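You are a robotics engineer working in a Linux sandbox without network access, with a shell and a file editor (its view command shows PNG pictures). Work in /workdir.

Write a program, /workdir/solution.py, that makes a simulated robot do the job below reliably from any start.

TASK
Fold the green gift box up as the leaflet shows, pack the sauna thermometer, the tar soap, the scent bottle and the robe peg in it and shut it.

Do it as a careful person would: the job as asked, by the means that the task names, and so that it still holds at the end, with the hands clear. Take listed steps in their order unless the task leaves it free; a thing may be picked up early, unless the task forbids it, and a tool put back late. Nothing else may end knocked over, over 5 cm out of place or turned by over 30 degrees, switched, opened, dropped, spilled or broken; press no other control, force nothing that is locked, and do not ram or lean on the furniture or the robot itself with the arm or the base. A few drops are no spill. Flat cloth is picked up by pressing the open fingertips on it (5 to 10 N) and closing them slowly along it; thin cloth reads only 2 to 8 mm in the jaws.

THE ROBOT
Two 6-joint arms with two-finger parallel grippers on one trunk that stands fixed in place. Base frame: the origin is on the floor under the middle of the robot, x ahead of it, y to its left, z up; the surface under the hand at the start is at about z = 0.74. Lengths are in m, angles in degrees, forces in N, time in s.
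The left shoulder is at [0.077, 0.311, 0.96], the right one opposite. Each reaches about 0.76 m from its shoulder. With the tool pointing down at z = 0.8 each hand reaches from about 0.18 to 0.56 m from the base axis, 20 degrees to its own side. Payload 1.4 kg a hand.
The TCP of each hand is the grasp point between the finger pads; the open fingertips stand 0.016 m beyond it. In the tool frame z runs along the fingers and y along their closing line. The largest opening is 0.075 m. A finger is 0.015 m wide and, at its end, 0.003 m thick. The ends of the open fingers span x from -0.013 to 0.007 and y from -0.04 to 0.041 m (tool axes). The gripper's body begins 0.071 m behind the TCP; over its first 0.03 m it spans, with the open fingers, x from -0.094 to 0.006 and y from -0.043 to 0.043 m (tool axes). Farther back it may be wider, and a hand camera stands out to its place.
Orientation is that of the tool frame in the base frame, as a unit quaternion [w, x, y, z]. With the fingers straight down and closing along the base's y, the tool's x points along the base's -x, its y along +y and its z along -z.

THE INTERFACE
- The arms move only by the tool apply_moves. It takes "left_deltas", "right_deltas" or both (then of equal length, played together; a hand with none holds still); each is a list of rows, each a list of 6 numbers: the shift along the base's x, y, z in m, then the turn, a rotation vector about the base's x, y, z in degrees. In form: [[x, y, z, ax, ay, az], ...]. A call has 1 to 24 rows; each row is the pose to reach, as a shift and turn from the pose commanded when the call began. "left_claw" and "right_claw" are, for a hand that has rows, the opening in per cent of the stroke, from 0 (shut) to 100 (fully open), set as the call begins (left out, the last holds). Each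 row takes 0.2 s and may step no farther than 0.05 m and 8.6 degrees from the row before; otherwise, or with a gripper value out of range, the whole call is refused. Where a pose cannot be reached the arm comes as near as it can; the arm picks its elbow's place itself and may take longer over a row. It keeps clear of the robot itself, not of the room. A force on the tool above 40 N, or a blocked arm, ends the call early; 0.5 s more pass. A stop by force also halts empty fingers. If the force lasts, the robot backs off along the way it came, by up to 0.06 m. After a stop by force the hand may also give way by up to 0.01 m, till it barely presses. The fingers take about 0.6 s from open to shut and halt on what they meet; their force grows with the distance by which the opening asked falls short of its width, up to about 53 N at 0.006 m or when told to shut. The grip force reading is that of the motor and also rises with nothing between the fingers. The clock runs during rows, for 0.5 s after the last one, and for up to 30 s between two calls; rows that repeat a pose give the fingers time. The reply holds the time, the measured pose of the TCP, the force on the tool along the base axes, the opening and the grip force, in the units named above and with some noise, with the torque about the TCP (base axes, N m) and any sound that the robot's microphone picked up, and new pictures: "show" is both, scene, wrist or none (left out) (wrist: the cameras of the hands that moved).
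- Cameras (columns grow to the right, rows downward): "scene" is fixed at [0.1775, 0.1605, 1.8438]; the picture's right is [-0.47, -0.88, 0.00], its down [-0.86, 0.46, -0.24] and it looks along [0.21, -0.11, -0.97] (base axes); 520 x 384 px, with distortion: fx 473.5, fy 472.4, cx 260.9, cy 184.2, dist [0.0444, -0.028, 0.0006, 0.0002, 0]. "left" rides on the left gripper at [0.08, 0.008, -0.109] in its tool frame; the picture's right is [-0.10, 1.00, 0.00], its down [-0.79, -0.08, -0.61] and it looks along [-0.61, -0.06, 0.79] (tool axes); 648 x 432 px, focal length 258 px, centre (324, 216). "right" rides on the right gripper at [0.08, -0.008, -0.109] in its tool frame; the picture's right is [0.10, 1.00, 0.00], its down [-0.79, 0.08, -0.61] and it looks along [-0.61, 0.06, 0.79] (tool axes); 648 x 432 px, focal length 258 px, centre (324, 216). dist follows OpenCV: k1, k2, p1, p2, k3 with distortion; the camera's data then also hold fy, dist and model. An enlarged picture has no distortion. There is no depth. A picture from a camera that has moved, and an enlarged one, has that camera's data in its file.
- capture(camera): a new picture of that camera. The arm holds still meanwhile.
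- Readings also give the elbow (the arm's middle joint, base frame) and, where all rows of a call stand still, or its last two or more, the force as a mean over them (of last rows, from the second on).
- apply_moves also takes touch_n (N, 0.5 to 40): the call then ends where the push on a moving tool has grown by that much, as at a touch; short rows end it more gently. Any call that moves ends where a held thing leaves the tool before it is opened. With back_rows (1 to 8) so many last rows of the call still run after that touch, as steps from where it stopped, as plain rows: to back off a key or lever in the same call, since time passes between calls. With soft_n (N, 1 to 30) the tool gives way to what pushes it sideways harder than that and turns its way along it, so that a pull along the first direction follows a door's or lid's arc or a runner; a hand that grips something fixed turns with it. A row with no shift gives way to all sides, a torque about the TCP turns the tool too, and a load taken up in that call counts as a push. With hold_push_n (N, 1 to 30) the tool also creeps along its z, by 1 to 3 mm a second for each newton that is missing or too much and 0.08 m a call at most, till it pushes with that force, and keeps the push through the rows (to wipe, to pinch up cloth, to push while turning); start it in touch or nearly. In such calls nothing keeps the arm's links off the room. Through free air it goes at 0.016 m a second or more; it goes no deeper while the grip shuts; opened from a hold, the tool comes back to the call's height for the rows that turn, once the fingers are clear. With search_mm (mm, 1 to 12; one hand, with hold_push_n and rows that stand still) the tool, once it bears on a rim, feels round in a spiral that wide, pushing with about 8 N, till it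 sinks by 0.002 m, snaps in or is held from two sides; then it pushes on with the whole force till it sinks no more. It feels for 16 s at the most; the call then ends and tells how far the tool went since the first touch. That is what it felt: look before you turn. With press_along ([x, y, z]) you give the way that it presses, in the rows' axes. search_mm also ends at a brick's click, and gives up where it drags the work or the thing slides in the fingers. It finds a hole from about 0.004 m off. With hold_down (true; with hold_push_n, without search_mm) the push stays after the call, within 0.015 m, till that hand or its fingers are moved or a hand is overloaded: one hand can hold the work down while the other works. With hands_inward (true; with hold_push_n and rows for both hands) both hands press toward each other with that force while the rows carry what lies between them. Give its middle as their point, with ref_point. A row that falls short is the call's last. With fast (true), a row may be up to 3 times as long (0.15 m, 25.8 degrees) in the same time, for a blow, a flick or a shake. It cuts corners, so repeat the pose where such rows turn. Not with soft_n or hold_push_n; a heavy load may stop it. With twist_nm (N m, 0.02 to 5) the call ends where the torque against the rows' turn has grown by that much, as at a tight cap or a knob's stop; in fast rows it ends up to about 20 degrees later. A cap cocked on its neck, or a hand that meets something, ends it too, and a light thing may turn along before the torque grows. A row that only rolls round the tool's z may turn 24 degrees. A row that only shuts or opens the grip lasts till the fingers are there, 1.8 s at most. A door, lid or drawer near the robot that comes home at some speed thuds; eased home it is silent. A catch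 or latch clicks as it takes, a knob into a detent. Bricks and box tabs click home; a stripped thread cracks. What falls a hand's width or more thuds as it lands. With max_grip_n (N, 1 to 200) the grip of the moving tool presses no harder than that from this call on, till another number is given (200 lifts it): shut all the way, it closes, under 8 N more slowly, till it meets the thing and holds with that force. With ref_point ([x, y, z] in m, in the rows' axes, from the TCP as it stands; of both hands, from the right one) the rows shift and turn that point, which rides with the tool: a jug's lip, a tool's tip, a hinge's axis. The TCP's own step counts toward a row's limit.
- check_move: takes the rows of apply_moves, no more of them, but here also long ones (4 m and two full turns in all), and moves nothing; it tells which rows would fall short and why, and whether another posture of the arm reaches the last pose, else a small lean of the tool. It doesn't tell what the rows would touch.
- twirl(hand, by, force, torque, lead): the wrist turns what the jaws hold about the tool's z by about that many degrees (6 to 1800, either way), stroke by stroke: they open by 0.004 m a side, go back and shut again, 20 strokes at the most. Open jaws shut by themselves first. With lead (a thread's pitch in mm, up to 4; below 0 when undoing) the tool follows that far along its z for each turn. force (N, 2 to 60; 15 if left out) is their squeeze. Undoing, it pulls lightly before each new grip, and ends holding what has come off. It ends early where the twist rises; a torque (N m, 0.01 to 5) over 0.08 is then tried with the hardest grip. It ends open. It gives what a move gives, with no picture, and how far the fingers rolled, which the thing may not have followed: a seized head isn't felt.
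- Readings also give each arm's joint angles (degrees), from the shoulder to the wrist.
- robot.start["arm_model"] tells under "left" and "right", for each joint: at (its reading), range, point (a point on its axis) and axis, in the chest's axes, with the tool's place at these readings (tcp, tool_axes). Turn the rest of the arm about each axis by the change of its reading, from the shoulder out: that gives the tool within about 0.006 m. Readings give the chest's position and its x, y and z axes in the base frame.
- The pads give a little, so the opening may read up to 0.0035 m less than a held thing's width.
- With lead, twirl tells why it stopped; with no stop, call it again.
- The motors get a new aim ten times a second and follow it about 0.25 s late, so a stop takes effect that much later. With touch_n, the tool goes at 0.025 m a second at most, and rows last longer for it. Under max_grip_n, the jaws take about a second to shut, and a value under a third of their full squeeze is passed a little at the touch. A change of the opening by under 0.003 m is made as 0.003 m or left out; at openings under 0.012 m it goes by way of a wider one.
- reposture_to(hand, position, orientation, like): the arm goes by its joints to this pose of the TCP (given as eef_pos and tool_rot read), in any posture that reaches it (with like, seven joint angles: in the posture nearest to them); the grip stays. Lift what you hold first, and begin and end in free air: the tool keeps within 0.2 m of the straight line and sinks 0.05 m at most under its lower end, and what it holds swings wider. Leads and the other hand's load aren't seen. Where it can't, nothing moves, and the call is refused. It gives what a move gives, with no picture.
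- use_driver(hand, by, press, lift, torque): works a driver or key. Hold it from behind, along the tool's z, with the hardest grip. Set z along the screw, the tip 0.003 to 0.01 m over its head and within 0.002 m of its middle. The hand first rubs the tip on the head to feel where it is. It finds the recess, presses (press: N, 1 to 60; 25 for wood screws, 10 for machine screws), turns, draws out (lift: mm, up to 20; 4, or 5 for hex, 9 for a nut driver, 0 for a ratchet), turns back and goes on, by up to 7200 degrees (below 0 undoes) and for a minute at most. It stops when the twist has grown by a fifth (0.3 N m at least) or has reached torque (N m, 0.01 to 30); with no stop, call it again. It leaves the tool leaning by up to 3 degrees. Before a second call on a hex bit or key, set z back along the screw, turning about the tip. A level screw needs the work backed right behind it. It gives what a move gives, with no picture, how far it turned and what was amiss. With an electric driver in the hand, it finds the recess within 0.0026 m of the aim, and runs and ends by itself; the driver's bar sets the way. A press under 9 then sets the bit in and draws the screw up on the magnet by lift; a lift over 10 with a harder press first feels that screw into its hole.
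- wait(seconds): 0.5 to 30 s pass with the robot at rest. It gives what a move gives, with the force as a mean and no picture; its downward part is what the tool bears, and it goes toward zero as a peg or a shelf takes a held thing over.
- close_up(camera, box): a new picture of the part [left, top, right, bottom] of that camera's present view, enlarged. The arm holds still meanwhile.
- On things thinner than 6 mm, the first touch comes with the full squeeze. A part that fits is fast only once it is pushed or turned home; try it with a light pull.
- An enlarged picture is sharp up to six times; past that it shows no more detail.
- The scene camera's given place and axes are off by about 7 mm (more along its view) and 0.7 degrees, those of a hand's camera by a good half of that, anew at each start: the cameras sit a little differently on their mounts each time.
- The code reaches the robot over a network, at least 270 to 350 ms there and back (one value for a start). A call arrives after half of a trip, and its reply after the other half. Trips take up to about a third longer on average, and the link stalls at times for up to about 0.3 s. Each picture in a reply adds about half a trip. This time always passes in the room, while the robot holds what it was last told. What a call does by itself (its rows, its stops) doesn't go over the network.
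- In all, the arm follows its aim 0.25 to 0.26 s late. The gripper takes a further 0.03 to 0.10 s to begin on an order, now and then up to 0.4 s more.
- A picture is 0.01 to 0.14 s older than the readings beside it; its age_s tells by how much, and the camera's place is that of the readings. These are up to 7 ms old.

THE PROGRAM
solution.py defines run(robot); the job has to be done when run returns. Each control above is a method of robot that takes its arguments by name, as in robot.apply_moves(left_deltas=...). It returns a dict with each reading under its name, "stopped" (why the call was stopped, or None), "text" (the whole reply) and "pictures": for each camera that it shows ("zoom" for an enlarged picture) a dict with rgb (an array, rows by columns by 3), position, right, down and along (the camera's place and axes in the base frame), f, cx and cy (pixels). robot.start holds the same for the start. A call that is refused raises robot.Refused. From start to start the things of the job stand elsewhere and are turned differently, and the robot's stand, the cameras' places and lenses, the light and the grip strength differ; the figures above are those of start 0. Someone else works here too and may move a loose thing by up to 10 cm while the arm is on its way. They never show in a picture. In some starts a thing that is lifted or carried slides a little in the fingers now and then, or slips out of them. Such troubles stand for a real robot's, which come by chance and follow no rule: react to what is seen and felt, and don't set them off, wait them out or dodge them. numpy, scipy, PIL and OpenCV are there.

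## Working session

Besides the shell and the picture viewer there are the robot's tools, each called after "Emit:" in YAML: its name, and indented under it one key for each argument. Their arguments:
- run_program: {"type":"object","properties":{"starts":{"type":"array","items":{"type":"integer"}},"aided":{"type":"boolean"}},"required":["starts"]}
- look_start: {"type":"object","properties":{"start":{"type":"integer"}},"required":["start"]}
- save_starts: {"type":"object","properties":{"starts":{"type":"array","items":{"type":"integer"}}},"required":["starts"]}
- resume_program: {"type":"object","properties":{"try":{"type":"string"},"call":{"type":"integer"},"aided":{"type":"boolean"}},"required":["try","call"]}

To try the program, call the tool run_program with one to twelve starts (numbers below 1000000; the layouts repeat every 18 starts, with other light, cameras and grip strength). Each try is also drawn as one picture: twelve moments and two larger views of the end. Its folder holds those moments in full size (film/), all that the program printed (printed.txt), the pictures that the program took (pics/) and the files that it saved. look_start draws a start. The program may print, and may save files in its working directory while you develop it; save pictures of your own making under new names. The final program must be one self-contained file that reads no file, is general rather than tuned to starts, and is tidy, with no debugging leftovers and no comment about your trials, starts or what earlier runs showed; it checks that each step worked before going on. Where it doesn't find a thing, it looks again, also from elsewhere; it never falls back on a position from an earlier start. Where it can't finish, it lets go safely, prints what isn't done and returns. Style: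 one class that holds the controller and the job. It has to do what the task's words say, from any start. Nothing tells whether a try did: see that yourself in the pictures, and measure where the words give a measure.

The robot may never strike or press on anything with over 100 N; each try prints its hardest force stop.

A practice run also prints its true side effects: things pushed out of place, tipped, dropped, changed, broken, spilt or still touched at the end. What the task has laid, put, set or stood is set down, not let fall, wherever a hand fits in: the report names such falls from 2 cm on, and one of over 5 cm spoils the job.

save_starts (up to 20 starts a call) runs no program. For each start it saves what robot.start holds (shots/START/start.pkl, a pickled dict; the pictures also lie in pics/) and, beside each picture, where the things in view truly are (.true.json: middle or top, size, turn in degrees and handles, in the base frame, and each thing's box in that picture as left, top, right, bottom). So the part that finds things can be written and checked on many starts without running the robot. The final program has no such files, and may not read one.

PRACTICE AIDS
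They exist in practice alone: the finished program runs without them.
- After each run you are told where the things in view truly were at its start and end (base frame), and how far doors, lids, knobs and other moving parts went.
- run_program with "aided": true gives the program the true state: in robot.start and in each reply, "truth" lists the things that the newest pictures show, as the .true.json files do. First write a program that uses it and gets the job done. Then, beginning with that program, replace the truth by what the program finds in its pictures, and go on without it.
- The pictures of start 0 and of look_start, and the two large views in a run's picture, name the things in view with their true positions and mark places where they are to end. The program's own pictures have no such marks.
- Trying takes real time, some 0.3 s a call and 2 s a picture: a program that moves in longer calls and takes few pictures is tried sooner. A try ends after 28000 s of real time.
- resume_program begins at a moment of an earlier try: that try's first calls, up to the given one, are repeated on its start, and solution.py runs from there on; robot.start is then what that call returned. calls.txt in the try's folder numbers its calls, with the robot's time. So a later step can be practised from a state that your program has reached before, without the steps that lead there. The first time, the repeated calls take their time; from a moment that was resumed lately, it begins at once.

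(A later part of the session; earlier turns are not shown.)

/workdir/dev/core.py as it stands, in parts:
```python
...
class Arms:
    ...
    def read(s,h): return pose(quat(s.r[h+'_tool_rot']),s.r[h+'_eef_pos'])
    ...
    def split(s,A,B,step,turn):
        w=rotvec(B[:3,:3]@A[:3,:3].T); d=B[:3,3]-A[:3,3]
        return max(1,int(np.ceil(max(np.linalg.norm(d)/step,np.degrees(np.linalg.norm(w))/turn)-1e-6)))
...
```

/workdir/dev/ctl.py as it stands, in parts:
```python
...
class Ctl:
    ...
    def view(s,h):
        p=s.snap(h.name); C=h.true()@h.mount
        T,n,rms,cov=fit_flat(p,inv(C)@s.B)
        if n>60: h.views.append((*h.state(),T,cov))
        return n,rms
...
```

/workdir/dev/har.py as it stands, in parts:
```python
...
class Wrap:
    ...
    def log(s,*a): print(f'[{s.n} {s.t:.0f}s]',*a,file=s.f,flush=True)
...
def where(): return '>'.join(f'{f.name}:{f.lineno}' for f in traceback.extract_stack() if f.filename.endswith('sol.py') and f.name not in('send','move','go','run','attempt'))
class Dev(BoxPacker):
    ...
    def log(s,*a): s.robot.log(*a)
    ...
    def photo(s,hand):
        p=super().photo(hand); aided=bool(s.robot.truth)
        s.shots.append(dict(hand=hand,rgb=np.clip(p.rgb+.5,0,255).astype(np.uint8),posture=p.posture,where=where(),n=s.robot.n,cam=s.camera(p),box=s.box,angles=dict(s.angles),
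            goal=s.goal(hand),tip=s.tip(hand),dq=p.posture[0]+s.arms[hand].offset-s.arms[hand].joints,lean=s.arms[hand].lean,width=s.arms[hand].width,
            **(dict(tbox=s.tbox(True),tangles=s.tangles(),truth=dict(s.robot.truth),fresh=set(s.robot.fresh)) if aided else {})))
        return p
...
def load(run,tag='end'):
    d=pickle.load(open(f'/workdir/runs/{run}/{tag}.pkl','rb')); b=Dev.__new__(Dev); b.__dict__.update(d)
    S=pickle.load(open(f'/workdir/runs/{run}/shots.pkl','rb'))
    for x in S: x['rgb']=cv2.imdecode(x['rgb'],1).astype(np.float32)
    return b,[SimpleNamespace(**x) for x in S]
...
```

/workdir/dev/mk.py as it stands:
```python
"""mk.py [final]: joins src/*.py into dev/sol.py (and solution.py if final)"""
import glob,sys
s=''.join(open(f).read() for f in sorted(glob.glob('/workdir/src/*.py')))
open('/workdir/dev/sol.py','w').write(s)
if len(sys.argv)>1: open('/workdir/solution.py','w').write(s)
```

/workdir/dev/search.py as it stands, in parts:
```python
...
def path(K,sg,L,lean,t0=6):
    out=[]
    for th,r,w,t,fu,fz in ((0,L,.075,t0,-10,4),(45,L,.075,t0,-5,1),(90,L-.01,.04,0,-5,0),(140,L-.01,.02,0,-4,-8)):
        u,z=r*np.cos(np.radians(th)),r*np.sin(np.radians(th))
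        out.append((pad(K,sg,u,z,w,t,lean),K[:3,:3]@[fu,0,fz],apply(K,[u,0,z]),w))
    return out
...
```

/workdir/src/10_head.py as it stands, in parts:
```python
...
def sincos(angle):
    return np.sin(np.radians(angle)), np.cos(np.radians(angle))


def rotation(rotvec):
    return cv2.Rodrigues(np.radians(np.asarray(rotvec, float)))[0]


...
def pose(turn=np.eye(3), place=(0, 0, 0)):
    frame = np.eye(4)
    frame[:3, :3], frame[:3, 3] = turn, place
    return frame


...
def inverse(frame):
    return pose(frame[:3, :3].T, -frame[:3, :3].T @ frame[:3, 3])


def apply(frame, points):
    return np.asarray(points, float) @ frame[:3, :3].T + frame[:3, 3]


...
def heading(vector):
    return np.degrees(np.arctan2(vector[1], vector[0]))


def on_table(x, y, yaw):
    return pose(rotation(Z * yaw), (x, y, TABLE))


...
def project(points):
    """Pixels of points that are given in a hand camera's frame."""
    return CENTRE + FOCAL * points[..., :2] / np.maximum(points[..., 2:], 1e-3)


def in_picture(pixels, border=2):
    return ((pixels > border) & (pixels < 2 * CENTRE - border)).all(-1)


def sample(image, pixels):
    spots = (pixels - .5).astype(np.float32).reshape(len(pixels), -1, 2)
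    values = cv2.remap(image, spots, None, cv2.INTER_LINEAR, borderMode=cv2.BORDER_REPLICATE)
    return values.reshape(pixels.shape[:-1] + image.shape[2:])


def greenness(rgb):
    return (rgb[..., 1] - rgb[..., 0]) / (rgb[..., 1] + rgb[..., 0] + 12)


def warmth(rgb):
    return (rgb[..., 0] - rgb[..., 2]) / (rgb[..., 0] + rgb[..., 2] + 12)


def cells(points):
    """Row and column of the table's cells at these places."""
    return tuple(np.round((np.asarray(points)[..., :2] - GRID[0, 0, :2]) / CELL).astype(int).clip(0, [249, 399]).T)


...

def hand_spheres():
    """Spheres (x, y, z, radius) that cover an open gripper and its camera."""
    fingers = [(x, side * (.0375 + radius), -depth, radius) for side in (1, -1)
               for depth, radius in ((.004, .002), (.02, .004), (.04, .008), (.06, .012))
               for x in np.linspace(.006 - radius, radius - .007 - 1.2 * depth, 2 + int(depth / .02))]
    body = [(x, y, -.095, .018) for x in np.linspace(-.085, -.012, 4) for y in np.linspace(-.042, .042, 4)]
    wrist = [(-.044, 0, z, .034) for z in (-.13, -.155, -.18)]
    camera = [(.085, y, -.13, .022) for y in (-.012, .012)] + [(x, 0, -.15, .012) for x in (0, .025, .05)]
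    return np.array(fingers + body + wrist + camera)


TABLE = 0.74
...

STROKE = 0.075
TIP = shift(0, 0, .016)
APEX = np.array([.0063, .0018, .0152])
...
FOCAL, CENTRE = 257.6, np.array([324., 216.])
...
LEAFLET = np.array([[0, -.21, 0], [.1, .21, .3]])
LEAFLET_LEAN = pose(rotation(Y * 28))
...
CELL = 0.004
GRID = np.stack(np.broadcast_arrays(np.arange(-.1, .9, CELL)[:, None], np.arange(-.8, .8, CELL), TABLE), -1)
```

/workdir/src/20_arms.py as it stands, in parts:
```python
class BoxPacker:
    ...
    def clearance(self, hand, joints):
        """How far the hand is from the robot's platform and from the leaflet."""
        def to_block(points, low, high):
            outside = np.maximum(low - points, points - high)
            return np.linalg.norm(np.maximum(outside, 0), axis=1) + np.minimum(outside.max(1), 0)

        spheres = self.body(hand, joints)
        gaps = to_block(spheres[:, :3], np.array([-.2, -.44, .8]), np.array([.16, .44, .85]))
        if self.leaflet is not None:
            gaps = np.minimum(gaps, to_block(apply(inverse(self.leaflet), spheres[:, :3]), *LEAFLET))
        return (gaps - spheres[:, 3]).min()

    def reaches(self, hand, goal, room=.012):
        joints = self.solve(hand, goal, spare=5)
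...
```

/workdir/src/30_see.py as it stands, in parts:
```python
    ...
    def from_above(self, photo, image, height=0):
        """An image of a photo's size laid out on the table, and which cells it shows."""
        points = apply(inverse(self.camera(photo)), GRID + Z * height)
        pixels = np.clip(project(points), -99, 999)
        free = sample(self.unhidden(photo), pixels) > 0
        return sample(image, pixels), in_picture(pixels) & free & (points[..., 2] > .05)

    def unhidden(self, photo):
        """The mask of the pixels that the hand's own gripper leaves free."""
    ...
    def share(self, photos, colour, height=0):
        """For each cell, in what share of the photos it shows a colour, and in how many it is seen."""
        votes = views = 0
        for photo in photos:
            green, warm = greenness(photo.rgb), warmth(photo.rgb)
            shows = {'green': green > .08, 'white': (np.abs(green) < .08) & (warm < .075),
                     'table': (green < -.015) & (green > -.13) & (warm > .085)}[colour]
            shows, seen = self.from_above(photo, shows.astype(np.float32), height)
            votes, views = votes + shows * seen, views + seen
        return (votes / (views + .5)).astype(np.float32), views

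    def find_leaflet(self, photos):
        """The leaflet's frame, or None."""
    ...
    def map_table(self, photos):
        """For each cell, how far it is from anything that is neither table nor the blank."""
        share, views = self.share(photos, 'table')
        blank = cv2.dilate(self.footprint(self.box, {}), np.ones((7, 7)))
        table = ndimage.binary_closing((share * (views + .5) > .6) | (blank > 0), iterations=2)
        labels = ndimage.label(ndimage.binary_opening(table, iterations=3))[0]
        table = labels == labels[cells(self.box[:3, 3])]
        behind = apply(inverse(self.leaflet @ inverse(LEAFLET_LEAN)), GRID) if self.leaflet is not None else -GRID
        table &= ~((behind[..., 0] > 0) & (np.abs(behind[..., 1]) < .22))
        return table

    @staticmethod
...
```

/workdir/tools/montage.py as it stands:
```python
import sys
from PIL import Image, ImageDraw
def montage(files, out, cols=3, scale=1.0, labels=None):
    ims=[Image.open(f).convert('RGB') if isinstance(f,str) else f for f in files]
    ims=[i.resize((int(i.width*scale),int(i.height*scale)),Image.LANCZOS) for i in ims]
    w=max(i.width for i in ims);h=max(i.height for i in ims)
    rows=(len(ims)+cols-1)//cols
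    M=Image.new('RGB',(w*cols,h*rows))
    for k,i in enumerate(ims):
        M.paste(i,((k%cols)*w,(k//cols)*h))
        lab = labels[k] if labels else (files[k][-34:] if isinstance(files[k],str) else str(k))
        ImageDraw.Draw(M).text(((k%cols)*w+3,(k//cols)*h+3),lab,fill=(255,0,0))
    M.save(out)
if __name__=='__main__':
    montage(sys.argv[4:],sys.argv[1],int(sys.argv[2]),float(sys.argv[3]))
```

View /workdir/view/a.png

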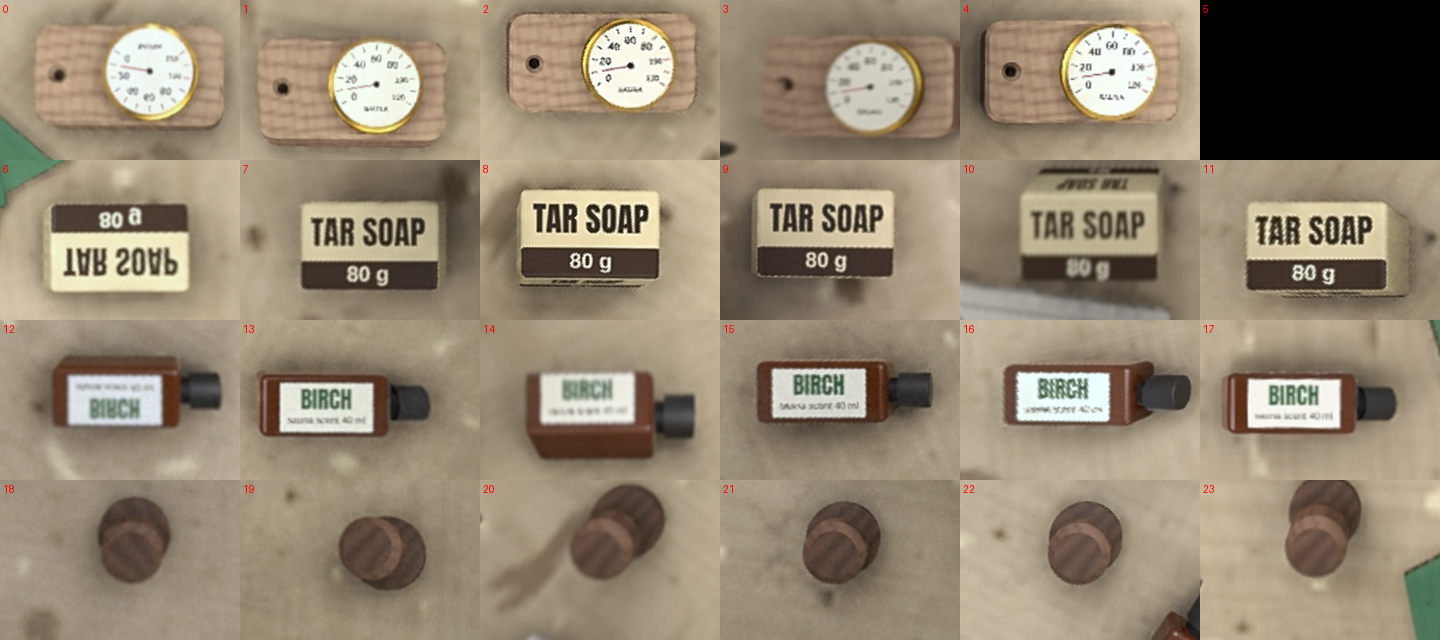

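```bash
cd /workdir; python3 - <<'E'
s=open('src/10_head.py').read()
s=s.replace('''def hand_spheres():''','''def tones(rgb):
    """Lightness and two hues, weighted for matching."""
    return np.stack([np.log(rgb.mean(-1) + 20), 4 * greenness(rgb), 2 * warmth(rgb)], -1).astype(np.float32)


def thing(width, grip, parts):
    """A thing: the width and the spot (x, z) where it is gripped, and its looks from above.

    Each part is a shape (2: round, 12: square), its middle, its size and its height in mm, and a colour.
    """
    middles, sizes = (np.array([part[index] for part in parts]) for index in (1, 2))
    half = (np.abs(middles) + sizes / 2).max(0)
    points = (np.arange(450)[:, None] * [.754878, .56984] % 1 * 2 - 1) * (half + 8)
    heights, colours = np.zeros(len(points)), np.tile([180., 163, 135], (len(points), 1))
    for power, middle, size, height, colour in parts:
        inside = (((points - middle) * 2 / size) ** power).sum(1) < 1
        heights[inside], colours[inside] = height, colour
    nearest = np.where(heights > 0, np.linalg.norm(points[:, None] - points, axis=2), np.inf).argmin(1)
    return SimpleNamespace(width=width, grip=np.array([grip[0], 0, grip[1]]), radius=np.linalg.norm(half) / 1000,
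                           top=heights.max() / 1000, round=half[0] == half[1], tones=tones(colours),
                           points=np.c_[points, heights[nearest]] / 1000, outward=points - points[nearest])


def hand_spheres():''')
s=s.replace('''STROKE = 0.075
''','''THINGS = {
    'sauna thermometer': thing(.052, (.006, .003), [(12, (0, 0), (98, 52), 14, (180, 142, 118)),
                                                    (2, (-35, 0), (7, 7), 14, (70, 55, 45)),
                                                    (2, (15, 0), (47, 47), 23, (165, 140, 50)),
                                                    (2, (15, 0), (42, 42), 24, (225, 225, 225))]),
    'tar soap': thing(.045, (0, .007), [(12, (0, 0), (70, 45), 24, (215, 200, 160)),
                                        (12, (0, 8), (56, 15), 24, (120, 110, 88)),
                                        (12, (0, -14.5), (68, 14), 24, (65, 48, 45)),
                                        (12, (0, -14), (20, 8), 24, (130, 118, 105))]),
    'scent bottle': thing(.032, (-.007, .006), [(12, (33, 0), (21, 20), 17, (45, 45, 47)),
                                                (12, (-11, 0), (65, 32), 24, (90, 40, 22)),
                                                (12, (-11.5, 0), (45, 25), 24, (205, 210, 205))]),
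    'robe peg': thing(.028, (0, .016), [(2, (0, 0), (42, 42), 7, (75, 55, 47)),
                                        (2, (0, 0), (28, 28), 29, (92, 65, 55))])}

STROKE = 0.075
''')
open('src/10_head.py','w').write(s)
open('src/35_things.py','w').write('''
    # ------------------------------------------------------------------ seeing the things

    def likeness(self, name, photo, guesses, count, blur):
        """How like the thing the photo looks at each guess (x, y, yaw), and how much of it is in view."""
        model, camera = THINGS[name], self.camera(photo)
        rgb = np.where(greenness(photo.rgb)[..., None] > .1, photo.rgb[..., 1:2] * [1.45, 1.32, 1.1], photo.rgb)
        image = np.dstack([tones(cv2.GaussianBlur(rgb, (0, 0), blur)), self.unhidden(photo).astype(np.float32)])
        sin, cos = sincos(guesses[:, 2])
        turns = np.array([[cos, sin], [-sin * self.flip[1, 1], cos * self.flip[1, 1]]]).transpose(2, 0, 1)
        facing = (model.outward[:count] @ turns @ (camera[:2, 3] - guesses[:, :2])[..., None])[..., 0] > 0
        points = np.dstack([model.points[:count, :2] @ turns + guesses[:, None, :2],
                            TABLE + model.points[:count, 2] * ~facing])
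        pixels = np.clip(project(apply(inverse(camera), points)), -99, 999)
        found = sample(image, pixels)
        seen = (in_picture(pixels) * found[..., 3])[..., None]
        total = seen.sum(1, keepdims=True) + 1e-6
        found, known = ((part - (part * seen).sum(1, keepdims=True) / total) * seen
                        for part in (found[..., :3], model.tones[:count]))
        return 2 * (found * known).sum((1, 2)) / ((found ** 2 + known ** 2).sum((1, 2)) + .5), seen.mean((1, 2))

    def find_thing(self, name, photos):
        """The thing's pose on the table, or None."""
        odd = np.sum([self.share(photos, colour, .022)[0] for colour in ('white', 'dark')], 0)
        odd = cv2.GaussianBlur(odd, (0, 0), 2) * (self.room > .01)
        places = GRID[::2, ::2][odd[::2, ::2] > .15][:, :2][:1000]
        yaws = [0] if THINGS[name].round else np.arange(0, 360, 15)
        guesses = np.array([[*place, yaw] for place in places for yaw in yaws])
        if not len(guesses):
            return None
        scores, views = np.array([self.likeness(name, photo, guesses, 120, 2) for photo in photos]).transpose(1, 0, 2)
        scores = scores * np.minimum(views / .8, 1) * (views > .5)
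        near = np.linalg.norm(places[:, None] - places, axis=2) < .013
        votes = (scores.reshape(len(photos), -1, len(yaws)).max(2)[:, None] * near).max(2).sum(0)
        voters = (views.reshape(len(photos), -1, len(yaws)).mean(2) > .5).sum(0)
        scores = scores * np.repeat(near[np.argmax(votes / (voters + .7))], len(yaws))
        index, best = np.unravel_index(scores.argmax(), scores.shape)
        guess = guesses[best]
        steps = np.array(list(np.ndindex(5, 5, 5))) - 2
        for size in (.003, .0015, .0007):
            guesses = guess + steps * size * np.array([1, 1, 0 if THINGS[name].round else 1500])
            scores = self.likeness(name, photos[index], guesses, None, .8)[0]
            guess = guesses[scores.argmax()]
        self.last_score = scores.max()
        return on_table(*guess) if scores.max() > .6 else None
''')
s=open('src/30_see.py').read()
s=s.replace("""            shows = {'green': green > .08, 'white': (np.abs(green) < .08) & (warm < .075),
                     'table': (green < -.015) & (green > -.13) & (warm > .085)}[colour]
""","""            red = photo.rgb[..., 0]
            table = (green < -.015) & (green > -.13) & (warm > .085)
            shows = {'green': green > .08, 'white': (np.abs(green) < .08) & (warm < .075), 'table': table,
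                     'dark': (green < .02) & (red < .62 * np.median(red[table]))}[colour]
""")
s=s.replace("""        behind = apply(inverse(self.leaflet @ inverse(LEAFLET_LEAN)), GRID) if self.leaflet is not None else -GRID
        table &= ~((behind[..., 0] > 0) & (np.abs(behind[..., 1]) < .22))
        return table
""","""        if self.leaflet is not None:
            behind = apply(LEAFLET_LEAN @ inverse(self.leaflet), GRID)
            table &= (behind[..., 0] < 0) | (np.abs(behind[..., 1]) > LEAFLET[1, 1])
        return ndimage.distance_transform_edt(np.pad(ndimage.binary_fill_holes(table), 1))[1:-1, 1:-1] * CELL
""")
open('src/30_see.py','w').write(s)
E
python3 dev/mk.py; cat > /tmp/v4.py <<'E'
import sys; sys.path.insert(0,'/workdir/dev'); sys.path.insert(0,'/workdir/tools')
from har import *
for s in (1,3,11,14,15,17):
    b,S=load(f'079_start{s}'); P=S[8:16] if s==1 else S[:8]
    b.leaflet=b.find_leaflet(P); b.room=b.map_table(P); t0=time.time(); o=[]
    for k in THINGS:
        t=b._truth[k]; T=b.W@b.flip@pose(rotation(Z*t['yaw']),[*t['centre'][:2],TABLE])@b.flip
        def e(P):
            F=b.find_thing(k,P)
            if F is None: return f'None/{b.last_score:.2f}'
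            d=inverse(T)@F; return f"{d[0,3]*1000:.0f},{d[1,3]*1000:.0f},{0 if 'peg' in k else heading(d[:,0]):.0f}/{b.last_score:.2f}"
        o.append(k.split()[1][:3]+' '+e(P)+' | '+' '.join(e([p]) for p in S if getattr(p,'thing',None)==k))
    print(s,round(time.time()-t0),' ; '.join(o))
E
python3 /tmp/v4.py
```

```text
1 14 the 2,2,11/0.63 | -1,5,-0/0.71 -1,5,-1/0.68 ; soa -0,26,-179/0.67 | None/0.52 None/0.46 ; bot None/0.59 | -13,0,180/0.61 9,-1,-1/0.68 ; peg 8,3,0/0.80 | None/0.44 5,0,0/0.78
3 16 the -9,0,-2/0.63 | -7,-2,1/0.73 -4,8,-37/0.65 ; soa None/0.35 | None/0.35 None/0.54 ; bot None/0.57 | -6,-4,0/0.70 -5,-5,-1/0.71 ; peg None/0.32 | None/0.41 -100,-583,0/0.61
11 17 the 1,11,4/0.65 | 3,16,-38/0.70 None/0.35 ; soa None/0.45 | None/0.43 None/0.40 ; bot None/0.40 | None/0.60 None/0.59 ; peg -1,11,0/0.73 | -0,4,0/0.71 -1,4,0/0.69
14 14 the None/0.35 |  ; soa None/0.37 | None/0.50 None/0.36 ; bot None/0.33 | 1,3,0/0.72 0,4,2/0.73 ; peg -5,5,0/0.83 | -4,2,0/0.77 -4,1,0/0.78
15 16 the None/0.51 | None/0.54 None/0.34 ; soa 10,-25,175/0.60 | None/0.59 None/0.43 ; bot 8,7,1/0.62 | 4,1,-0/0.63 3,3,1/0.63 ; peg -1,6,0/0.76 | -1,1,0/0.80 -2,-0,0/0.78
17 15 the None/0.37 | None/0.25 None/0.35 ; soa None/0.33 | None/0.46 ; bot None/0.57 | -3,-2,0/0.71 -23,-2,-179/0.64 ; peg 7,-0,0/0.69 | None/0.48 -3,4,0/0.67
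```

```bash
cd /workdir; cat > /tmp/v5.py <<'E'
import sys; sys.path.insert(0,'/workdir/dev'); sys.path.insert(0,'/workdir/tools')
from har import *
for s in (3,11,15):
  b,S=load(f'079_start{s}')
  for k in THINGS:
    t=b._truth[k]; T=b.W@b.flip@pose(rotation(Z*t['yaw']),[*t['centre'][:2],TABLE])@b.flip
    p=[p for p in S if getattr(p,'thing',None)==k][0]
    g=np.array([*T[:2,3],heading(T[:,0])])+(np.array(list(np.ndindex(13,13,5)))-[6,6,2])*[.002,.002,2]
    sc,v=b.likeness(k,p,g,None,.8); i=sc.argmax(); G=on_table(*g[i]); m=THINGS[k]
    f=sample(tones(p.rgb),project(apply(inverse(b.camera(p))@G,m.points))[None])[0]
    u,inv=np.unique(m.tones,axis=0,return_inverse=True)
    print(s,k,sc[i].round(2),v[i].round(2),' '.join(f'{u[j].round(1)}>{np.median(f[inv.ravel()==j],0).round(1)}' for j in range(len(u))))
E
python3 /tmp/v5.py
```

```text
3 sauna thermometer 0.72 1.0 [ 4.3 -0.4  0.4]>[ 4.6 -0.4  0.4] [ 4.9 -0.3  1. ]>[ 5.2 -0.3  0.6] [ 5.1 -0.5  0.4]>[ 5.1 -0.3  0.3] [ 5.2 -0.2  0.3]>[ 5.1 -0.2  0.3] [5.5 0.  0. ]>[5.6 0.1 0. ]
3 tar soap 0.67 1.0 [ 4.3 -0.5  0.3]>[ 4.2 -0.4  0.4] [ 4.8 -0.2  0.3]>[ 4.9 -0.1  0.3] [ 4.9 -0.2  0.2]>[ 5.2 -0.1  0.1] [ 5.2 -0.2  0.3]>[ 4.9 -0.2  0.3] [ 5.4 -0.1  0.3]>[ 5.3 -0.1  0.2]
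3 scent bottle 0.7 1.0 [ 4.2  0.  -0. ]>[ 4.3 -0.1  0.1] [ 4.3 -1.4  1.1]>[ 4.4 -0.8  0.6] [ 5.2 -0.2  0.3]>[ 4.9 -0.2  0.3] [5.4 0.  0. ]>[5.5 0.  0. ]
3 robe peg 0.76 1.0 [ 4.4 -0.6  0.4]>[ 4.5 -0.5  0.4] [ 4.5 -0.6  0.5]>[ 4.5 -0.5  0.4] [ 5.2 -0.2  0.3]>[ 4.9 -0.2  0.3]
11 sauna thermometer 0.74 1.0 [ 4.3 -0.4  0.4]>[ 4.2 -0.7  0.5] [ 4.9 -0.3  1. ]>[ 5.  -0.4  0.7] [ 5.1 -0.5  0.4]>[ 5.1 -0.3  0.3] [ 5.2 -0.2  0.3]>[ 5.  -0.2  0.3] [5.5 0.  0. ]>[ 5.6 -0.   0.1]
11 tar soap 0.73 1.0 [ 4.3 -0.5  0.3]>[ 4.3 -0.4  0.4] [ 4.8 -0.2  0.3]>[ 4.6 -0.2  0.4] [ 4.9 -0.2  0.2]>[ 4.8 -0.2  0.3] [ 5.2 -0.2  0.3]>[ 5.  -0.2  0.3] [ 5.4 -0.1  0.3]>[ 5.4 -0.1  0.3]
11 scent bottle 0.6 1.0 [ 4.2  0.  -0. ]>[ 4.4 -0.1  0. ] [ 4.3 -1.4  1.1]>[ 4.6 -0.7  0.5] [ 5.2 -0.2  0.3]>[ 5.  -0.2  0.3] [5.4 0.  0. ]>[ 5.5 -0.   0. ]
11 robe peg 0.68 1.0 [ 4.4 -0.6  0.4]>[ 4.5 -0.5  0.4] [ 4.5 -0.6  0.5]>[ 4.6 -0.5  0.4] [ 5.2 -0.2  0.3]>[ 5.  -0.2  0.3]
15 sauna thermometer 0.58 0.99 [ 4.3 -0.4  0.4]>[ 4.4 -0.5  0.5] [ 4.9 -0.3  1. ]>[ 5.  -0.2  0.3] [ 5.1 -0.5  0.4]>[ 4.9 -0.3  0.4] [ 5.2 -0.2  0.3]>[ 4.9 -0.2  0.3] [5.5 0.  0. ]>[ 5.4 -0.   0.1]
15 tar soap 0.7 1.0 [ 4.3 -0.5  0.3]>[ 4.2 -0.4  0.4] [ 4.8 -0.2  0.3]>[ 4.9 -0.1  0.3] [ 4.9 -0.2  0.2]>[ 5.1 -0.1  0.1] [ 5.2 -0.2  0.3]>[ 4.9 -0.2  0.3] [ 5.4 -0.1  0.3]>[ 5.3 -0.1  0.3]
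15 scent bottle 0.61 1.0 [ 4.2  0.  -0. ]>[ 4.4 -0.   0. ] [ 4.3 -1.4  1.1]>[ 4.6 -0.6  0.5] [ 5.2 -0.2  0.3]>[ 5.1 -0.2  0.2] [5.4 0.  0. ]>[ 5.6  0.1 -0. ]
15 robe peg 0.81 1.0 [ 4.4 -0.6  0.4]>[ 4.6 -0.4  0.4] [ 4.5 -0.6  0.5]>[ 4.7 -0.4  0.4] [ 5.2 -0.2  0.3]>[ 5.1 -0.2  0.2]
```

```bash
cd /workdir; python3 - <<'E'
s=open('src/10_head.py').read()
a=s.index("    middles, sizes = "); z=s.index("def hand_spheres")
s=s[:a]+'''    half = np.max([np.abs(middle) + np.divide(size, 2) for _, middle, size, _, _ in parts], 0)
    spots = np.stack(np.meshgrid(np.arange(140), np.arange(140)), -1) - 69.5
    heights, image = np.zeros((140, 140)), np.full((140, 140, 3), (142, 127, 105), np.float32)
    for power, middle, size, height, colour in parts:
        inside = (((spots - middle) * 2 / size) ** power).sum(-1) < 1
        heights[inside], image[inside] = height, colour
    points = (np.arange(450)[:, None] * [.754878, .56984] % 1 * 2 - 1) * (half + 8)
    own = tuple((points[:, ::-1] + 70).astype(int).T)
    nearest = tuple(index[own] for index in ndimage.distance_transform_edt(heights == 0, return_indices=True)[1])
    return SimpleNamespace(width=width, grip=np.array([grip[0], 0, grip[1]]), radius=np.linalg.norm(half) / 1000,
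                           top=heights.max() / 1000, round=half[0] == half[1], image=image,
                           points=np.c_[points, heights[nearest]] / 1000, outward=spots[own] - spots[nearest])


'''+s[z:]
for a,b in (("(180, 142, 118)","(165, 137, 115)"),("(165, 140, 50)","(165, 140, 75)"),("(225, 225, 225)","(222, 222, 220)"),("(120, 110, 88)","(135, 125, 100)"),("(65, 48, 45)","(60, 47, 42)"),
   ("(130, 118, 105)","(135, 125, 112)"),("(90, 40, 22)","(85, 50, 35)"),("(45, 45, 47)","(55, 54, 54)"),("(75, 55, 47)","(78, 60, 50)"),("(92, 65, 55)","(90, 70, 58)")): s=s.replace(a,b)
open('src/10_head.py','w').write(s)
s=open('src/35_things.py').read()
s=s.replace("""        image = np.dstack([tones(cv2.GaussianBlur(rgb, (0, 0), blur)), self.unhidden(photo).astype(np.float32)])
""","""        scale = FOCAL / (camera[2, 3] - TABLE) * .8
        image = np.dstack([cv2.GaussianBlur(tones(rgb), (0, 0), blur * scale), self.unhidden(photo).astype(np.float32)])
        known = sample(cv2.GaussianBlur(tones(model.image), (0, 0), blur * 1000), model.points[:count, :2] * 1000 + 70)
""").replace("model.tones[:count]","known").replace("120, 2)","120, .0035)").replace("None, .8)","None, .0005 + size)").replace("[1.45, 1.32, 1.1]","[1.3, 1.16, .96]")
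s=s.replace("self.last_score = scores.max()\n        return on_table(*guess) if scores.max() > .6","self.last_score = scores.max()\n        return on_table(*guess) if scores.max() > .7")
open('src/35_things.py','w').write(s)
E
python3 dev/mk.py; python3 /tmp/v4.py
```

```text
1 16 the 2,5,1/0.86 | -1,6,-1/0.88 -2,5,1/0.85 ; soa -5,16,1/0.85 | None/0.62 None/0.52 ; bot 10,1,1/0.76 | 8,1,2/0.84 9,-1,1/0.84 ; peg 4,-3,0/0.80 | 5,0,0/0.91 4,-0,0/0.87
3 14 the -10,-2,-1/0.83 | -7,-1,-0/0.88 -6,-0,-1/0.82 ; soa None/0.55 | None/0.47 None/0.43 ; bot -9,-5,-1/0.79 | -6,-3,0/0.88 -4,-5,-1/0.87 ; peg None/0.31 | 2,7,0/0.88 None/0.54
11 14 the 7,1,0/0.77 | None/0.43 None/0.49 ; soa None/0.21 | None/0.49 None/0.51 ; bot 7,-0,-2/0.79 | 5,0,-1/0.80 5,0,-0/0.79 ; peg -4,5,0/0.81 | -3,3,0/0.76 None/0.35
14 13 the None/0.45 |  ; soa None/0.47 | None/0.40 None/0.68 ; bot None/0.34 | None/0.41 1,4,2/0.87 ; peg -5,5,0/0.93 | -5,1,0/0.88 -3,1,0/0.88
15 14 the 4,-5,1/0.77 | -2,-3,-1/0.80 None/0.41 ; soa 12,7,-0/0.83 | None/0.42 None/0.54 ; bot 4,3,-0/0.77 | 4,2,-0/0.84 3,3,0/0.80 ; peg -2,6,0/0.81 | -2,-0,0/0.90 -1,-1,0/0.87
17 13 the None/0.47 | None/0.45 None/0.53 ; soa None/0.32 | None/0.54 ; bot -7,-2,1/0.79 | -2,-1,1/0.88 -1,-2,-0/0.86 ; peg -0,8,0/0.76 | None/0.49 -2,2,0/0.74
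```

```bash
cd /workdir; cat > /tmp/v6.py <<'E'
import sys; sys.path.insert(0,'/workdir/dev'); sys.path.insert(0,'/workdir/tools')
from har import *
for s in (3,11,17):
  b,S=load(f'079_start{s}'); P=S[:8]; b.leaflet=b.find_leaflet(P); b.room=b.map_table(P)
  for k in THINGS:
    t=b._truth[k]; T=b.W@b.flip@pose(rotation(Z*t['yaw']),[*t['centre'][:2],TABLE])@b.flip; o=[]
    for ph in (P,[p for p in S if getattr(p,'thing',None)==k][:1]):
      odd=np.sum([b.share(ph,c,.022)[0] for c in('white','dark')],0); odd=cv2.GaussianBlur(odd,(0,0),2)*(b.room>.01)
      g=np.array([*T[:2,3],heading(T[:,0])])+(np.array(list(np.ndindex(4,4,3)))-[1.5,1.5,1])*[.008,.008,15]
      r=[b.likeness(k,p,g,120,.0035) for p in ph]
      o.append(f"odd {odd[cells(T[:3,3])]:.2f} n {(odd[::2,::2]>.15).sum()} "+' '.join(f'{a.max():.2f}/{v.mean():.1f}' for a,v in r if v.mean()>.3))
    print(s,k[-4:],' | '.join(o))
E
python3 /tmp/v6.py
```

```text
3 eter odd 0.80 n 2798 0.77/1.0 0.63/1.0 0.73/1.0 0.79/1.0 0.79/1.0 | odd 0.63 n 188 0.82/1.0
3 soap odd 0.26 n 2798 0.66/1.0 0.69/0.8 | odd 0.20 n 402 0.72/1.0
3 ttle odd 0.70 n 2798 0.71/1.0 0.77/1.0 0.55/0.5 0.70/1.0 0.75/1.0 0.70/1.0 | odd 0.59 n 300 0.87/1.0
3  peg odd 0.59 n 2798 0.82/1.0 0.82/0.7 0.80/1.0 | odd 0.52 n 336 0.84/1.0
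11 eter odd 0.61 n 2329 0.78/1.0 0.65/1.0 0.75/1.0 0.64/0.8 0.74/1.0 0.76/1.0 | odd 0.45 n 235 0.77/1.0
11 soap odd 0.26 n 2329 0.72/1.0 0.78/0.9 | odd 0.37 n 1382 0.64/1.0
11 ttle odd 0.80 n 2329 0.66/0.9 0.67/1.0 0.77/1.0 0.80/1.0 0.74/1.0 | odd 0.64 n 492 0.81/1.0
11  peg odd 0.63 n 2329 0.62/1.0 0.70/1.0 0.62/0.6 0.71/1.0 0.76/1.0 0.72/1.0 | odd 0.49 n 830 0.72/1.0
17 eter odd 0.00 n 1552 0.68/0.7 | odd 0.00 n 152 0.74/1.0
17 soap odd 0.33 n 1552 0.72/1.0 | odd 0.33 n 205 0.77/1.0
17 ttle odd 0.75 n 1552 0.68/1.0 0.80/1.0 0.58/0.9 0.73/0.6 | odd 0.53 n 646 0.74/1.0
17  peg odd 0.60 n 1552 0.72/1.0 0.77/1.0 0.72/1.0 0.74/1.0 0.68/0.4 | odd 0.50 n 358 0.76/1.0
```

```bash
cd /workdir; cat > src/35_things.py <<'E'

    # ------------------------------------------------------------------ seeing the things

    def likeness(self, name, photo, guesses, count, blur):
        """How like the thing a photo looks at each guess (x, y, yaw)."""
        model, camera = THINGS[name], self.camera(photo)
        image = cv2.GaussianBlur(photo.tones, (0, 0), .8 * blur * FOCAL / (camera[2, 3] - TABLE))
        known = sample(cv2.GaussianBlur(tones(model.image), (0, 0), blur * 1000), model.points[:count, :2] * 1000 + 70)
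        sin, cos = sincos(guesses[:, 2])
        turns = np.array([[cos, sin], [-sin, cos]]).transpose(2, 0, 1) * np.diag(self.flip)[:2, None]
        facing = (model.outward[:count] @ turns @ (camera[:2, 3] - guesses[:, :2])[..., None])[..., 0] > 0
        points = np.dstack([model.points[:count, :2] @ turns + guesses[:, None, :2],
                            TABLE + model.points[:count, 2] * ~facing])
        pixels = np.clip(project(apply(inverse(camera), points)), -99, 999)
        seen = (in_picture(pixels) * sample(self.unhidden(photo), pixels))[..., None].astype(np.float32)
        total = seen.sum(1, keepdims=True) + 1e-6
        found, known = ((part - (part * seen).sum(1, keepdims=True) / total) * seen
                        for part in (sample(image, pixels), known))
        match = 2 * (found * known).sum((1, 2)) / ((found ** 2 + known ** 2).sum((1, 2)) + .5)
        return match * np.minimum(.45 + .7 * seen.mean((1, 2)), 1)

    def spot_thing(self, name, photo):
        """The likeness and the guess (x, y, yaw) at which a photo shows the thing best."""
        card = greenness(photo.rgb)[..., None] > .1
        photo.tones = tones(np.where(card, photo.rgb[..., 1:2] * [1.3, 1.16, .96], photo.rgb))
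        light = photo.tones[..., 0]
        contrast = cv2.GaussianBlur(np.abs(light - cv2.blur(light, (61, 61))), (0, 0), 7)
        contrast, seen = self.from_above(photo, contrast, .022)
        contrast = (contrast * seen * (self.room > 0))[::2, ::2].ravel()
        places = GRID[::2, ::2, :2].reshape(-1, 2)[np.argsort(-contrast)[:1000]]
        turning = not THINGS[name].round
        guesses = np.array([[*place, yaw] for place in places for yaw in range(0, 1 + 359 * turning, 15)])
        scores = self.likeness(name, photo, guesses, 120, .0035)
        steps = (np.array(list(np.ndindex(5, 5, 5))) - 2) * [1, 1, 1500 * turning]
        found = []
        for _ in range(4):
            guess = guesses[scores.argmax()]
            scores[(np.abs(guesses - guess) < [.02, .02, 40]).all(1)] = 0
            for size in (.003, .0015, .0007):
                fine = self.likeness(name, photo, guess + steps * size, None, size + .0005)
                guess = guess + steps[fine.argmax()] * size
            found.append((fine.max(), guess))
        return max(found, key=lambda entry: entry[0])

    def find_thing(self, name, photos):
        """The thing's pose on the table, or None."""
        scores, guesses = map(np.array, zip(*(self.spot_thing(name, photo) for photo in photos)))
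        near = np.linalg.norm(guesses[:, None, :2] - guesses[:, :2], axis=2) < .03
        best = np.argmax(near @ np.maximum(scores - .66, 0) ** 2 + scores / 1000)
        self.last_score = scores[best]
        return on_table(*guesses[best]) if scores[best] > .7 else None
E
python3 - <<'E'
s=open('/workdir/src/30_see.py').read()
s=s.replace("""            red = photo.rgb[..., 0]
            table = (green < -.015) & (green > -.13) & (warm > .085)
            shows = {'green': green > .08, 'white': (np.abs(green) < .08) & (warm < .075), 'table': table,
                     'dark': (green < .02) & (red < .62 * np.median(red[table]))}[colour]
""","""            shows = {'green': green > .08, 'white': (np.abs(green) < .08) & (warm < .075),
                     'table': (green < -.015) & (green > -.13) & (warm > .085)}[colour]
""")
open('/workdir/src/30_see.py','w').write(s)
E
python3 dev/mk.py; python3 /tmp/v4.py
```

```text
1 20 the 2,5,1/0.86 | -1,6,-1/0.88 -2,5,1/0.85 ; soa 1,-3,0/0.90 | -0,-3,-0/0.86 1,-4,-0/0.82 ; bot 10,1,1/0.76 | 8,1,2/0.84 9,-1,1/0.84 ; peg 8,2,0/0.88 | 5,0,0/0.91 4,-0,0/0.87
3 20 the -10,-5,-2/0.85 | -7,-1,-0/0.88 -6,-0,-2/0.82 ; soa 6,-6,1/0.81 | 4,-4,-1/0.77 3,-4,0/0.80 ; bot -11,-3,1/0.80 | -6,-3,0/0.88 -4,-5,-1/0.87 ; peg 6,8,0/0.92 | 2,7,0/0.88 None/0.47
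11 19 the 9,4,1/0.77 | 1,6,2/0.82 2,7,-0/0.78 ; soa 1,-2,1/0.86 | -5,3,-0/0.74 -3,2,1/0.74 ; bot 7,-0,-2/0.79 | 5,0,-1/0.80 5,0,-0/0.79 ; peg -4,5,0/0.81 | -3,3,0/0.76 -3,2,0/0.75
14 19 the 26,8,-0/0.75 |  ; soa -1,4,-1/0.77 | -7,4,0/0.77 -6,3,-0/0.79 ; bot 2,6,0/0.83 | 1,4,0/0.88 1,4,2/0.87 ; peg -5,5,0/0.93 | -5,1,0/0.88 -3,1,0/0.88
15 20 the 10,-1,-0/0.78 | -2,-3,-1/0.80 1,-4,-0/0.71 ; soa 12,7,-0/0.83 | 4,0,-0/0.86 3,-0,-0/0.86 ; bot 8,6,-0/0.81 | 4,2,-0/0.84 3,3,0/0.80 ; peg -2,3,0/0.82 | -2,-0,0/0.90 -1,-1,0/0.87
17 21 the None/0.65 | 2,3,4/0.75 1,2,-0/0.77 ; soa -4,-2,1/0.81 | -3,-3,1/0.82 ; bot -7,-2,1/0.79 | -2,-1,1/0.88 -1,-2,-0/0.86 ; peg -0,8,0/0.76 | -3,3,0/0.75 -2,2,0/0.74
```

```bash
cd /workdir; nproc; cat > /tmp/v7.py <<'E'
import os; os.environ['OMP_NUM_THREADS']=os.environ['OPENBLAS_NUM_THREADS']='1'
import sys; sys.path.insert(0,'/workdir/dev'); sys.path.insert(0,'/workdir/tools')
from har import *
from multiprocessing import Pool
cv2.setNumThreads(1)
def f(s):
    b,S=load(f'079_start{s}'); S=S[8:] if s==1 else S; P=S[:8]
    b.leaflet=b.find_leaflet(P); b.room=b.map_table(P); o=[]
    for i,p in enumerate(S):
      if i<8 or hasattr(p,'thing') or i%3==0:
        for k in THINGS:
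            t=b._truth[k]; T=b.W@b.flip@pose(rotation(Z*t['yaw']),[*t['centre'][:2],TABLE])@b.flip
            sc,g=b.spot_thing(k,p); px=project(apply(inverse(b.camera(p))@T,[[x,y,.02] for x in(-.02,.02) for y in (-.015,.015)]))
            vis=(in_picture(px)*sample(b.unhidden(p),np.clip(px,-9,999))).mean()
            ok=np.linalg.norm(g[:2]-T[:2,3])<.03 and (THINGS[k].round or abs((g[2]-heading(T[:,0])+90)%180-90)<10)
            o.append((s,i,k,sc,ok,vis,np.linalg.norm(b.camera(p)[:3,3]-T[:3,3]),g))
    return o
if __name__=='__main__':
    R_=sum(Pool(6).map(f,(1,3,11,14,15,17)),[]); pickle.dump(R_,open('/tmp/things.pkl','wb'))
    for k in THINGS:
        r=[x for x in R_ if x[2]==k]
        print(k,'true',np.percentile([x[3] for x in r if x[4] and x[5]==1],[0,10,50,100]).round(2),'false top',[(x[0],x[1],round(x[3],2),*x[7][:2].round(2)) for x in sorted([x for x in r if not x[4]],key=lambda x:-x[3])[:4]],'missed',[(x[0],x[1],round(x[6],2)) for x in r if not x[4] and x[5]==1 and x[6]<.5])
E
time python3 /tmp/v7.py | sed 's/np.float[0-9]*//g'
```

```text
2
sauna thermometer true [0.58 0.6  0.75 0.88] false top [(3, 35, (0.75), (0.24), (0.7)), (17, 6, (0.65), (0.06), (0.53)), (17, 9, (0.63), (0.36), (0.76)), (11, 33, (0.63), (0.5), (0.27))] missed []
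tar soap true [0.62 0.74 0.81 0.9 ] false top [(3, 29, (0.68), (0.36), (-0.53)), (1, 35, (0.68), (0.1), (-0.61)), (15, 15, (0.67), (0.65), (0.23)), (3, 3, (0.67), (0.79), (0.39))] missed [(15, 15, (0.44))]
scent bottle true [0.54 0.65 0.78 0.88] false top [(11, 27, (0.57), (0.44), (-0.44)), (3, 35, (0.55), (0.45), (0.56)), (1, 35, (0.53), (0.3), (-0.55)), (17, 30, (0.5), (0.07), (0.54))] missed []
robe peg true [0.59 0.65 0.76 0.93] false top [(3, 31, (0.7), (0.34), (-0.32)), (3, 29, (0.7), (0.35), (-0.31)), (14, 15, (0.65), (0.27), (0.27)), (3, 33, (0.64), (0.24), (0.64))] missed [(3, 35, (0.22))]
real	2m57.862s
user	5m6.506s
sys	0m40.853s
```

```bash
cd /workdir; cat > /tmp/v8.py <<'E'
import sys; sys.path.insert(0,'/workdir/dev'); sys.path.insert(0,'/workdir/tools')
from har import *
from montage import montage
from PIL import Image
R_=pickle.load(open('/tmp/things.pkl','rb')); D=[]; ims=[]
for s in (1,3,11,14,15,17):
    b,S=load(f'079_start{s}'); S=S[8:] if s==1 else S
    for _,i,k,sc,ok,vis,dist,g in [x for x in R_ if x[0]==s]:
        p=S[i]; m=THINGS[k]; cam=b.camera(p); G=on_table(*g)@b.flip
        card=greenness(p.rgb)[...,None]>.1; rgb=np.where(card,p.rgb[...,1:2]*[1.3,1.16,.96],p.rgb)
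        fac=(m.outward@(inverse(G)@cam)[:2,3])>0; P=m.points*1; P[:,2]*=~fac; px=np.clip(project(apply(inverse(cam)@G,P)),-99,999)
        seen=in_picture(px)*sample(b.unhidden(p),px)>0; F={}
        for bl in (.0012,.002):
            F[bl]=(sample(cv2.GaussianBlur(tones(rgb),(0,0),.8*bl*FOCAL/(cam[2,3]-TABLE)),px)[seen],sample(cv2.GaussianBlur(tones(m.image),(0,0),bl*1000),m.points[:,:2]*1000+70)[seen])
        D.append((k,ok,vis,dist,F,seen.mean()))
        if (s,i,k) in ((3,35,'sauna thermometer'),(3,31,'robe peg'),(11,30,'tar soap')) or (s==15 and i==29 and 'therm' in k):
            im=p.rgb.clip(0,255).astype(np.uint8); im[tuple(px[seen].astype(int).T[::-1])]=(255,0,0); ims.append(Image.fromarray(im))
pickle.dump(D,open('/tmp/D.pkl','wb')); montage(ims,'/workdir/view/a.png',4,.6)
E
python3 /tmp/v8.py; cat > /tmp/v9.py <<'E'
import sys; sys.path.insert(0,'/workdir/dev')
from har import *
D=pickle.load(open('/tmp/D.pkl','rb')); tab=tones(np.array([142,127,105.]))
for bl in (.0012,.002):
 for absc,corr,w in ((0,0,1),(1,0,1),(0,1,1),(1,1,1),(1,1,1.6),(0,1,1.6)):
    o=[]
    for k in THINGS:
        T=[];Fa=[]
        for kk,ok,vis,dist,F,v in D:
            if kk!=k or v<.2: continue
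            f,m=[(a-np.where([1,1-absc,1-absc],a.mean(0),tab))*[1,w,w] for a in F[bl]]
            sc=((f*m).sum()/np.sqrt(((f*f).sum()+.5)*(m*m).sum()) if corr else 2*(f*m).sum()/((f*f+m*m).sum()+.5))*min(1,.45+.7*v)
            if ok and vis==1 and dist<.42: T.append(sc)
            if not ok: Fa.append(sc)
        o.append(f'{np.percentile(T,[0,15,50]).round(2)} {np.sort(Fa)[-3:].round(2)}')
    print(bl,absc,corr,w,' | '.join(o).replace('0.','.'))
E
python3 /tmp/v9.py
```

```text
0.0012 0 0 1 [.69 .75 .81] [.63 .65 .75] | [.71 .75 .8 ] [.67 .68 .68] | [.65 .77 .81] [.53 .55 .57] | [.72 .74 .8 ] [.65 .7  .7 ]
0.0012 1 0 1 [.69 .75 .81] [.63 .65 .74] | [.69 .75 .79] [.65 .65 .66] | [.63 .75 .79] [.49 .54 .56] | [.75 .77 .82] [.63 .72 .73]
0.0012 0 1 1 [.7  .77 .81] [.65 .68 .76] | [.74 .77 .81] [.69 .7  .72] | [.65 .78 .82] [.56 .58 .59] | [.73 .75 .81] [.67 .73 .73]
0.0012 1 1 1 [.7  .77 .81] [.63 .68 .75] | [.73 .77 .81] [.66 .67 .68] | [.63 .75 .8 ] [.51 .55 .58] | [.75 .79 .83] [.65 .75 .75]
0.0012 1 1 1.6 [.72 .79 .83] [.67 .71 .72] | [.67 .74 .79] [.64 .65 .66] | [.61 .75 .79] [.48 .5  .57] | [.77 .81 .84] [.69 .77 .78]
0.0012 0 1 1.6 [.71 .79 .83] [.67 .71 .74] | [.69 .76 .79] [.67 .67 .69] | [.64 .78 .82] [.52 .56 .58] | [.73 .74 .81] [.64 .74 .74]
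0.002 0 0 1 [.71 .76 .83] [.65 .66 .74] | [.74 .76 .81] [.68 .69 .69] | [.64 .79 .82] [.53 .53 .56] | [.73 .74 .81] [.66 .69 .69]
0.002 1 0 1 [.71 .76 .83] [.63 .65 .73] | [.72 .75 .81] [.67 .67 .67] | [.62 .75 .8 ] [.52 .54 .55] | [.76 .78 .83] [.64 .71 .72]
0.002 0 1 1 [.72 .78 .83] [.67 .69 .76] | [.77 .78 .83] [.71 .71 .75] | [.64 .8  .83] [.56 .57 .58] | [.74 .76 .82] [.66 .7  .71]
0.002 1 1 1 [.72 .78 .83] [.63 .69 .75] | [.76 .78 .82] [.68 .69 .7 ] | [.62 .75 .81] [.56 .57 .57] | [.77 .8  .84] [.65 .72 .72]
0.002 1 1 1.6 [.73 .8  .85] [.67 .72 .72] | [.7  .75 .81] [.66 .67 .68] | [.59 .75 .8 ] [.52 .54 .56] | [.78 .82 .85] [.7  .75 .75]
0.002 0 1 1.6 [.73 .8  .85] [.67 .72 .75] | [.73 .76 .81] [.68 .68 .72] | [.62 .8  .83] [.54 .55 .55] | [.74 .75 .82] [.63 .71 .72]
```

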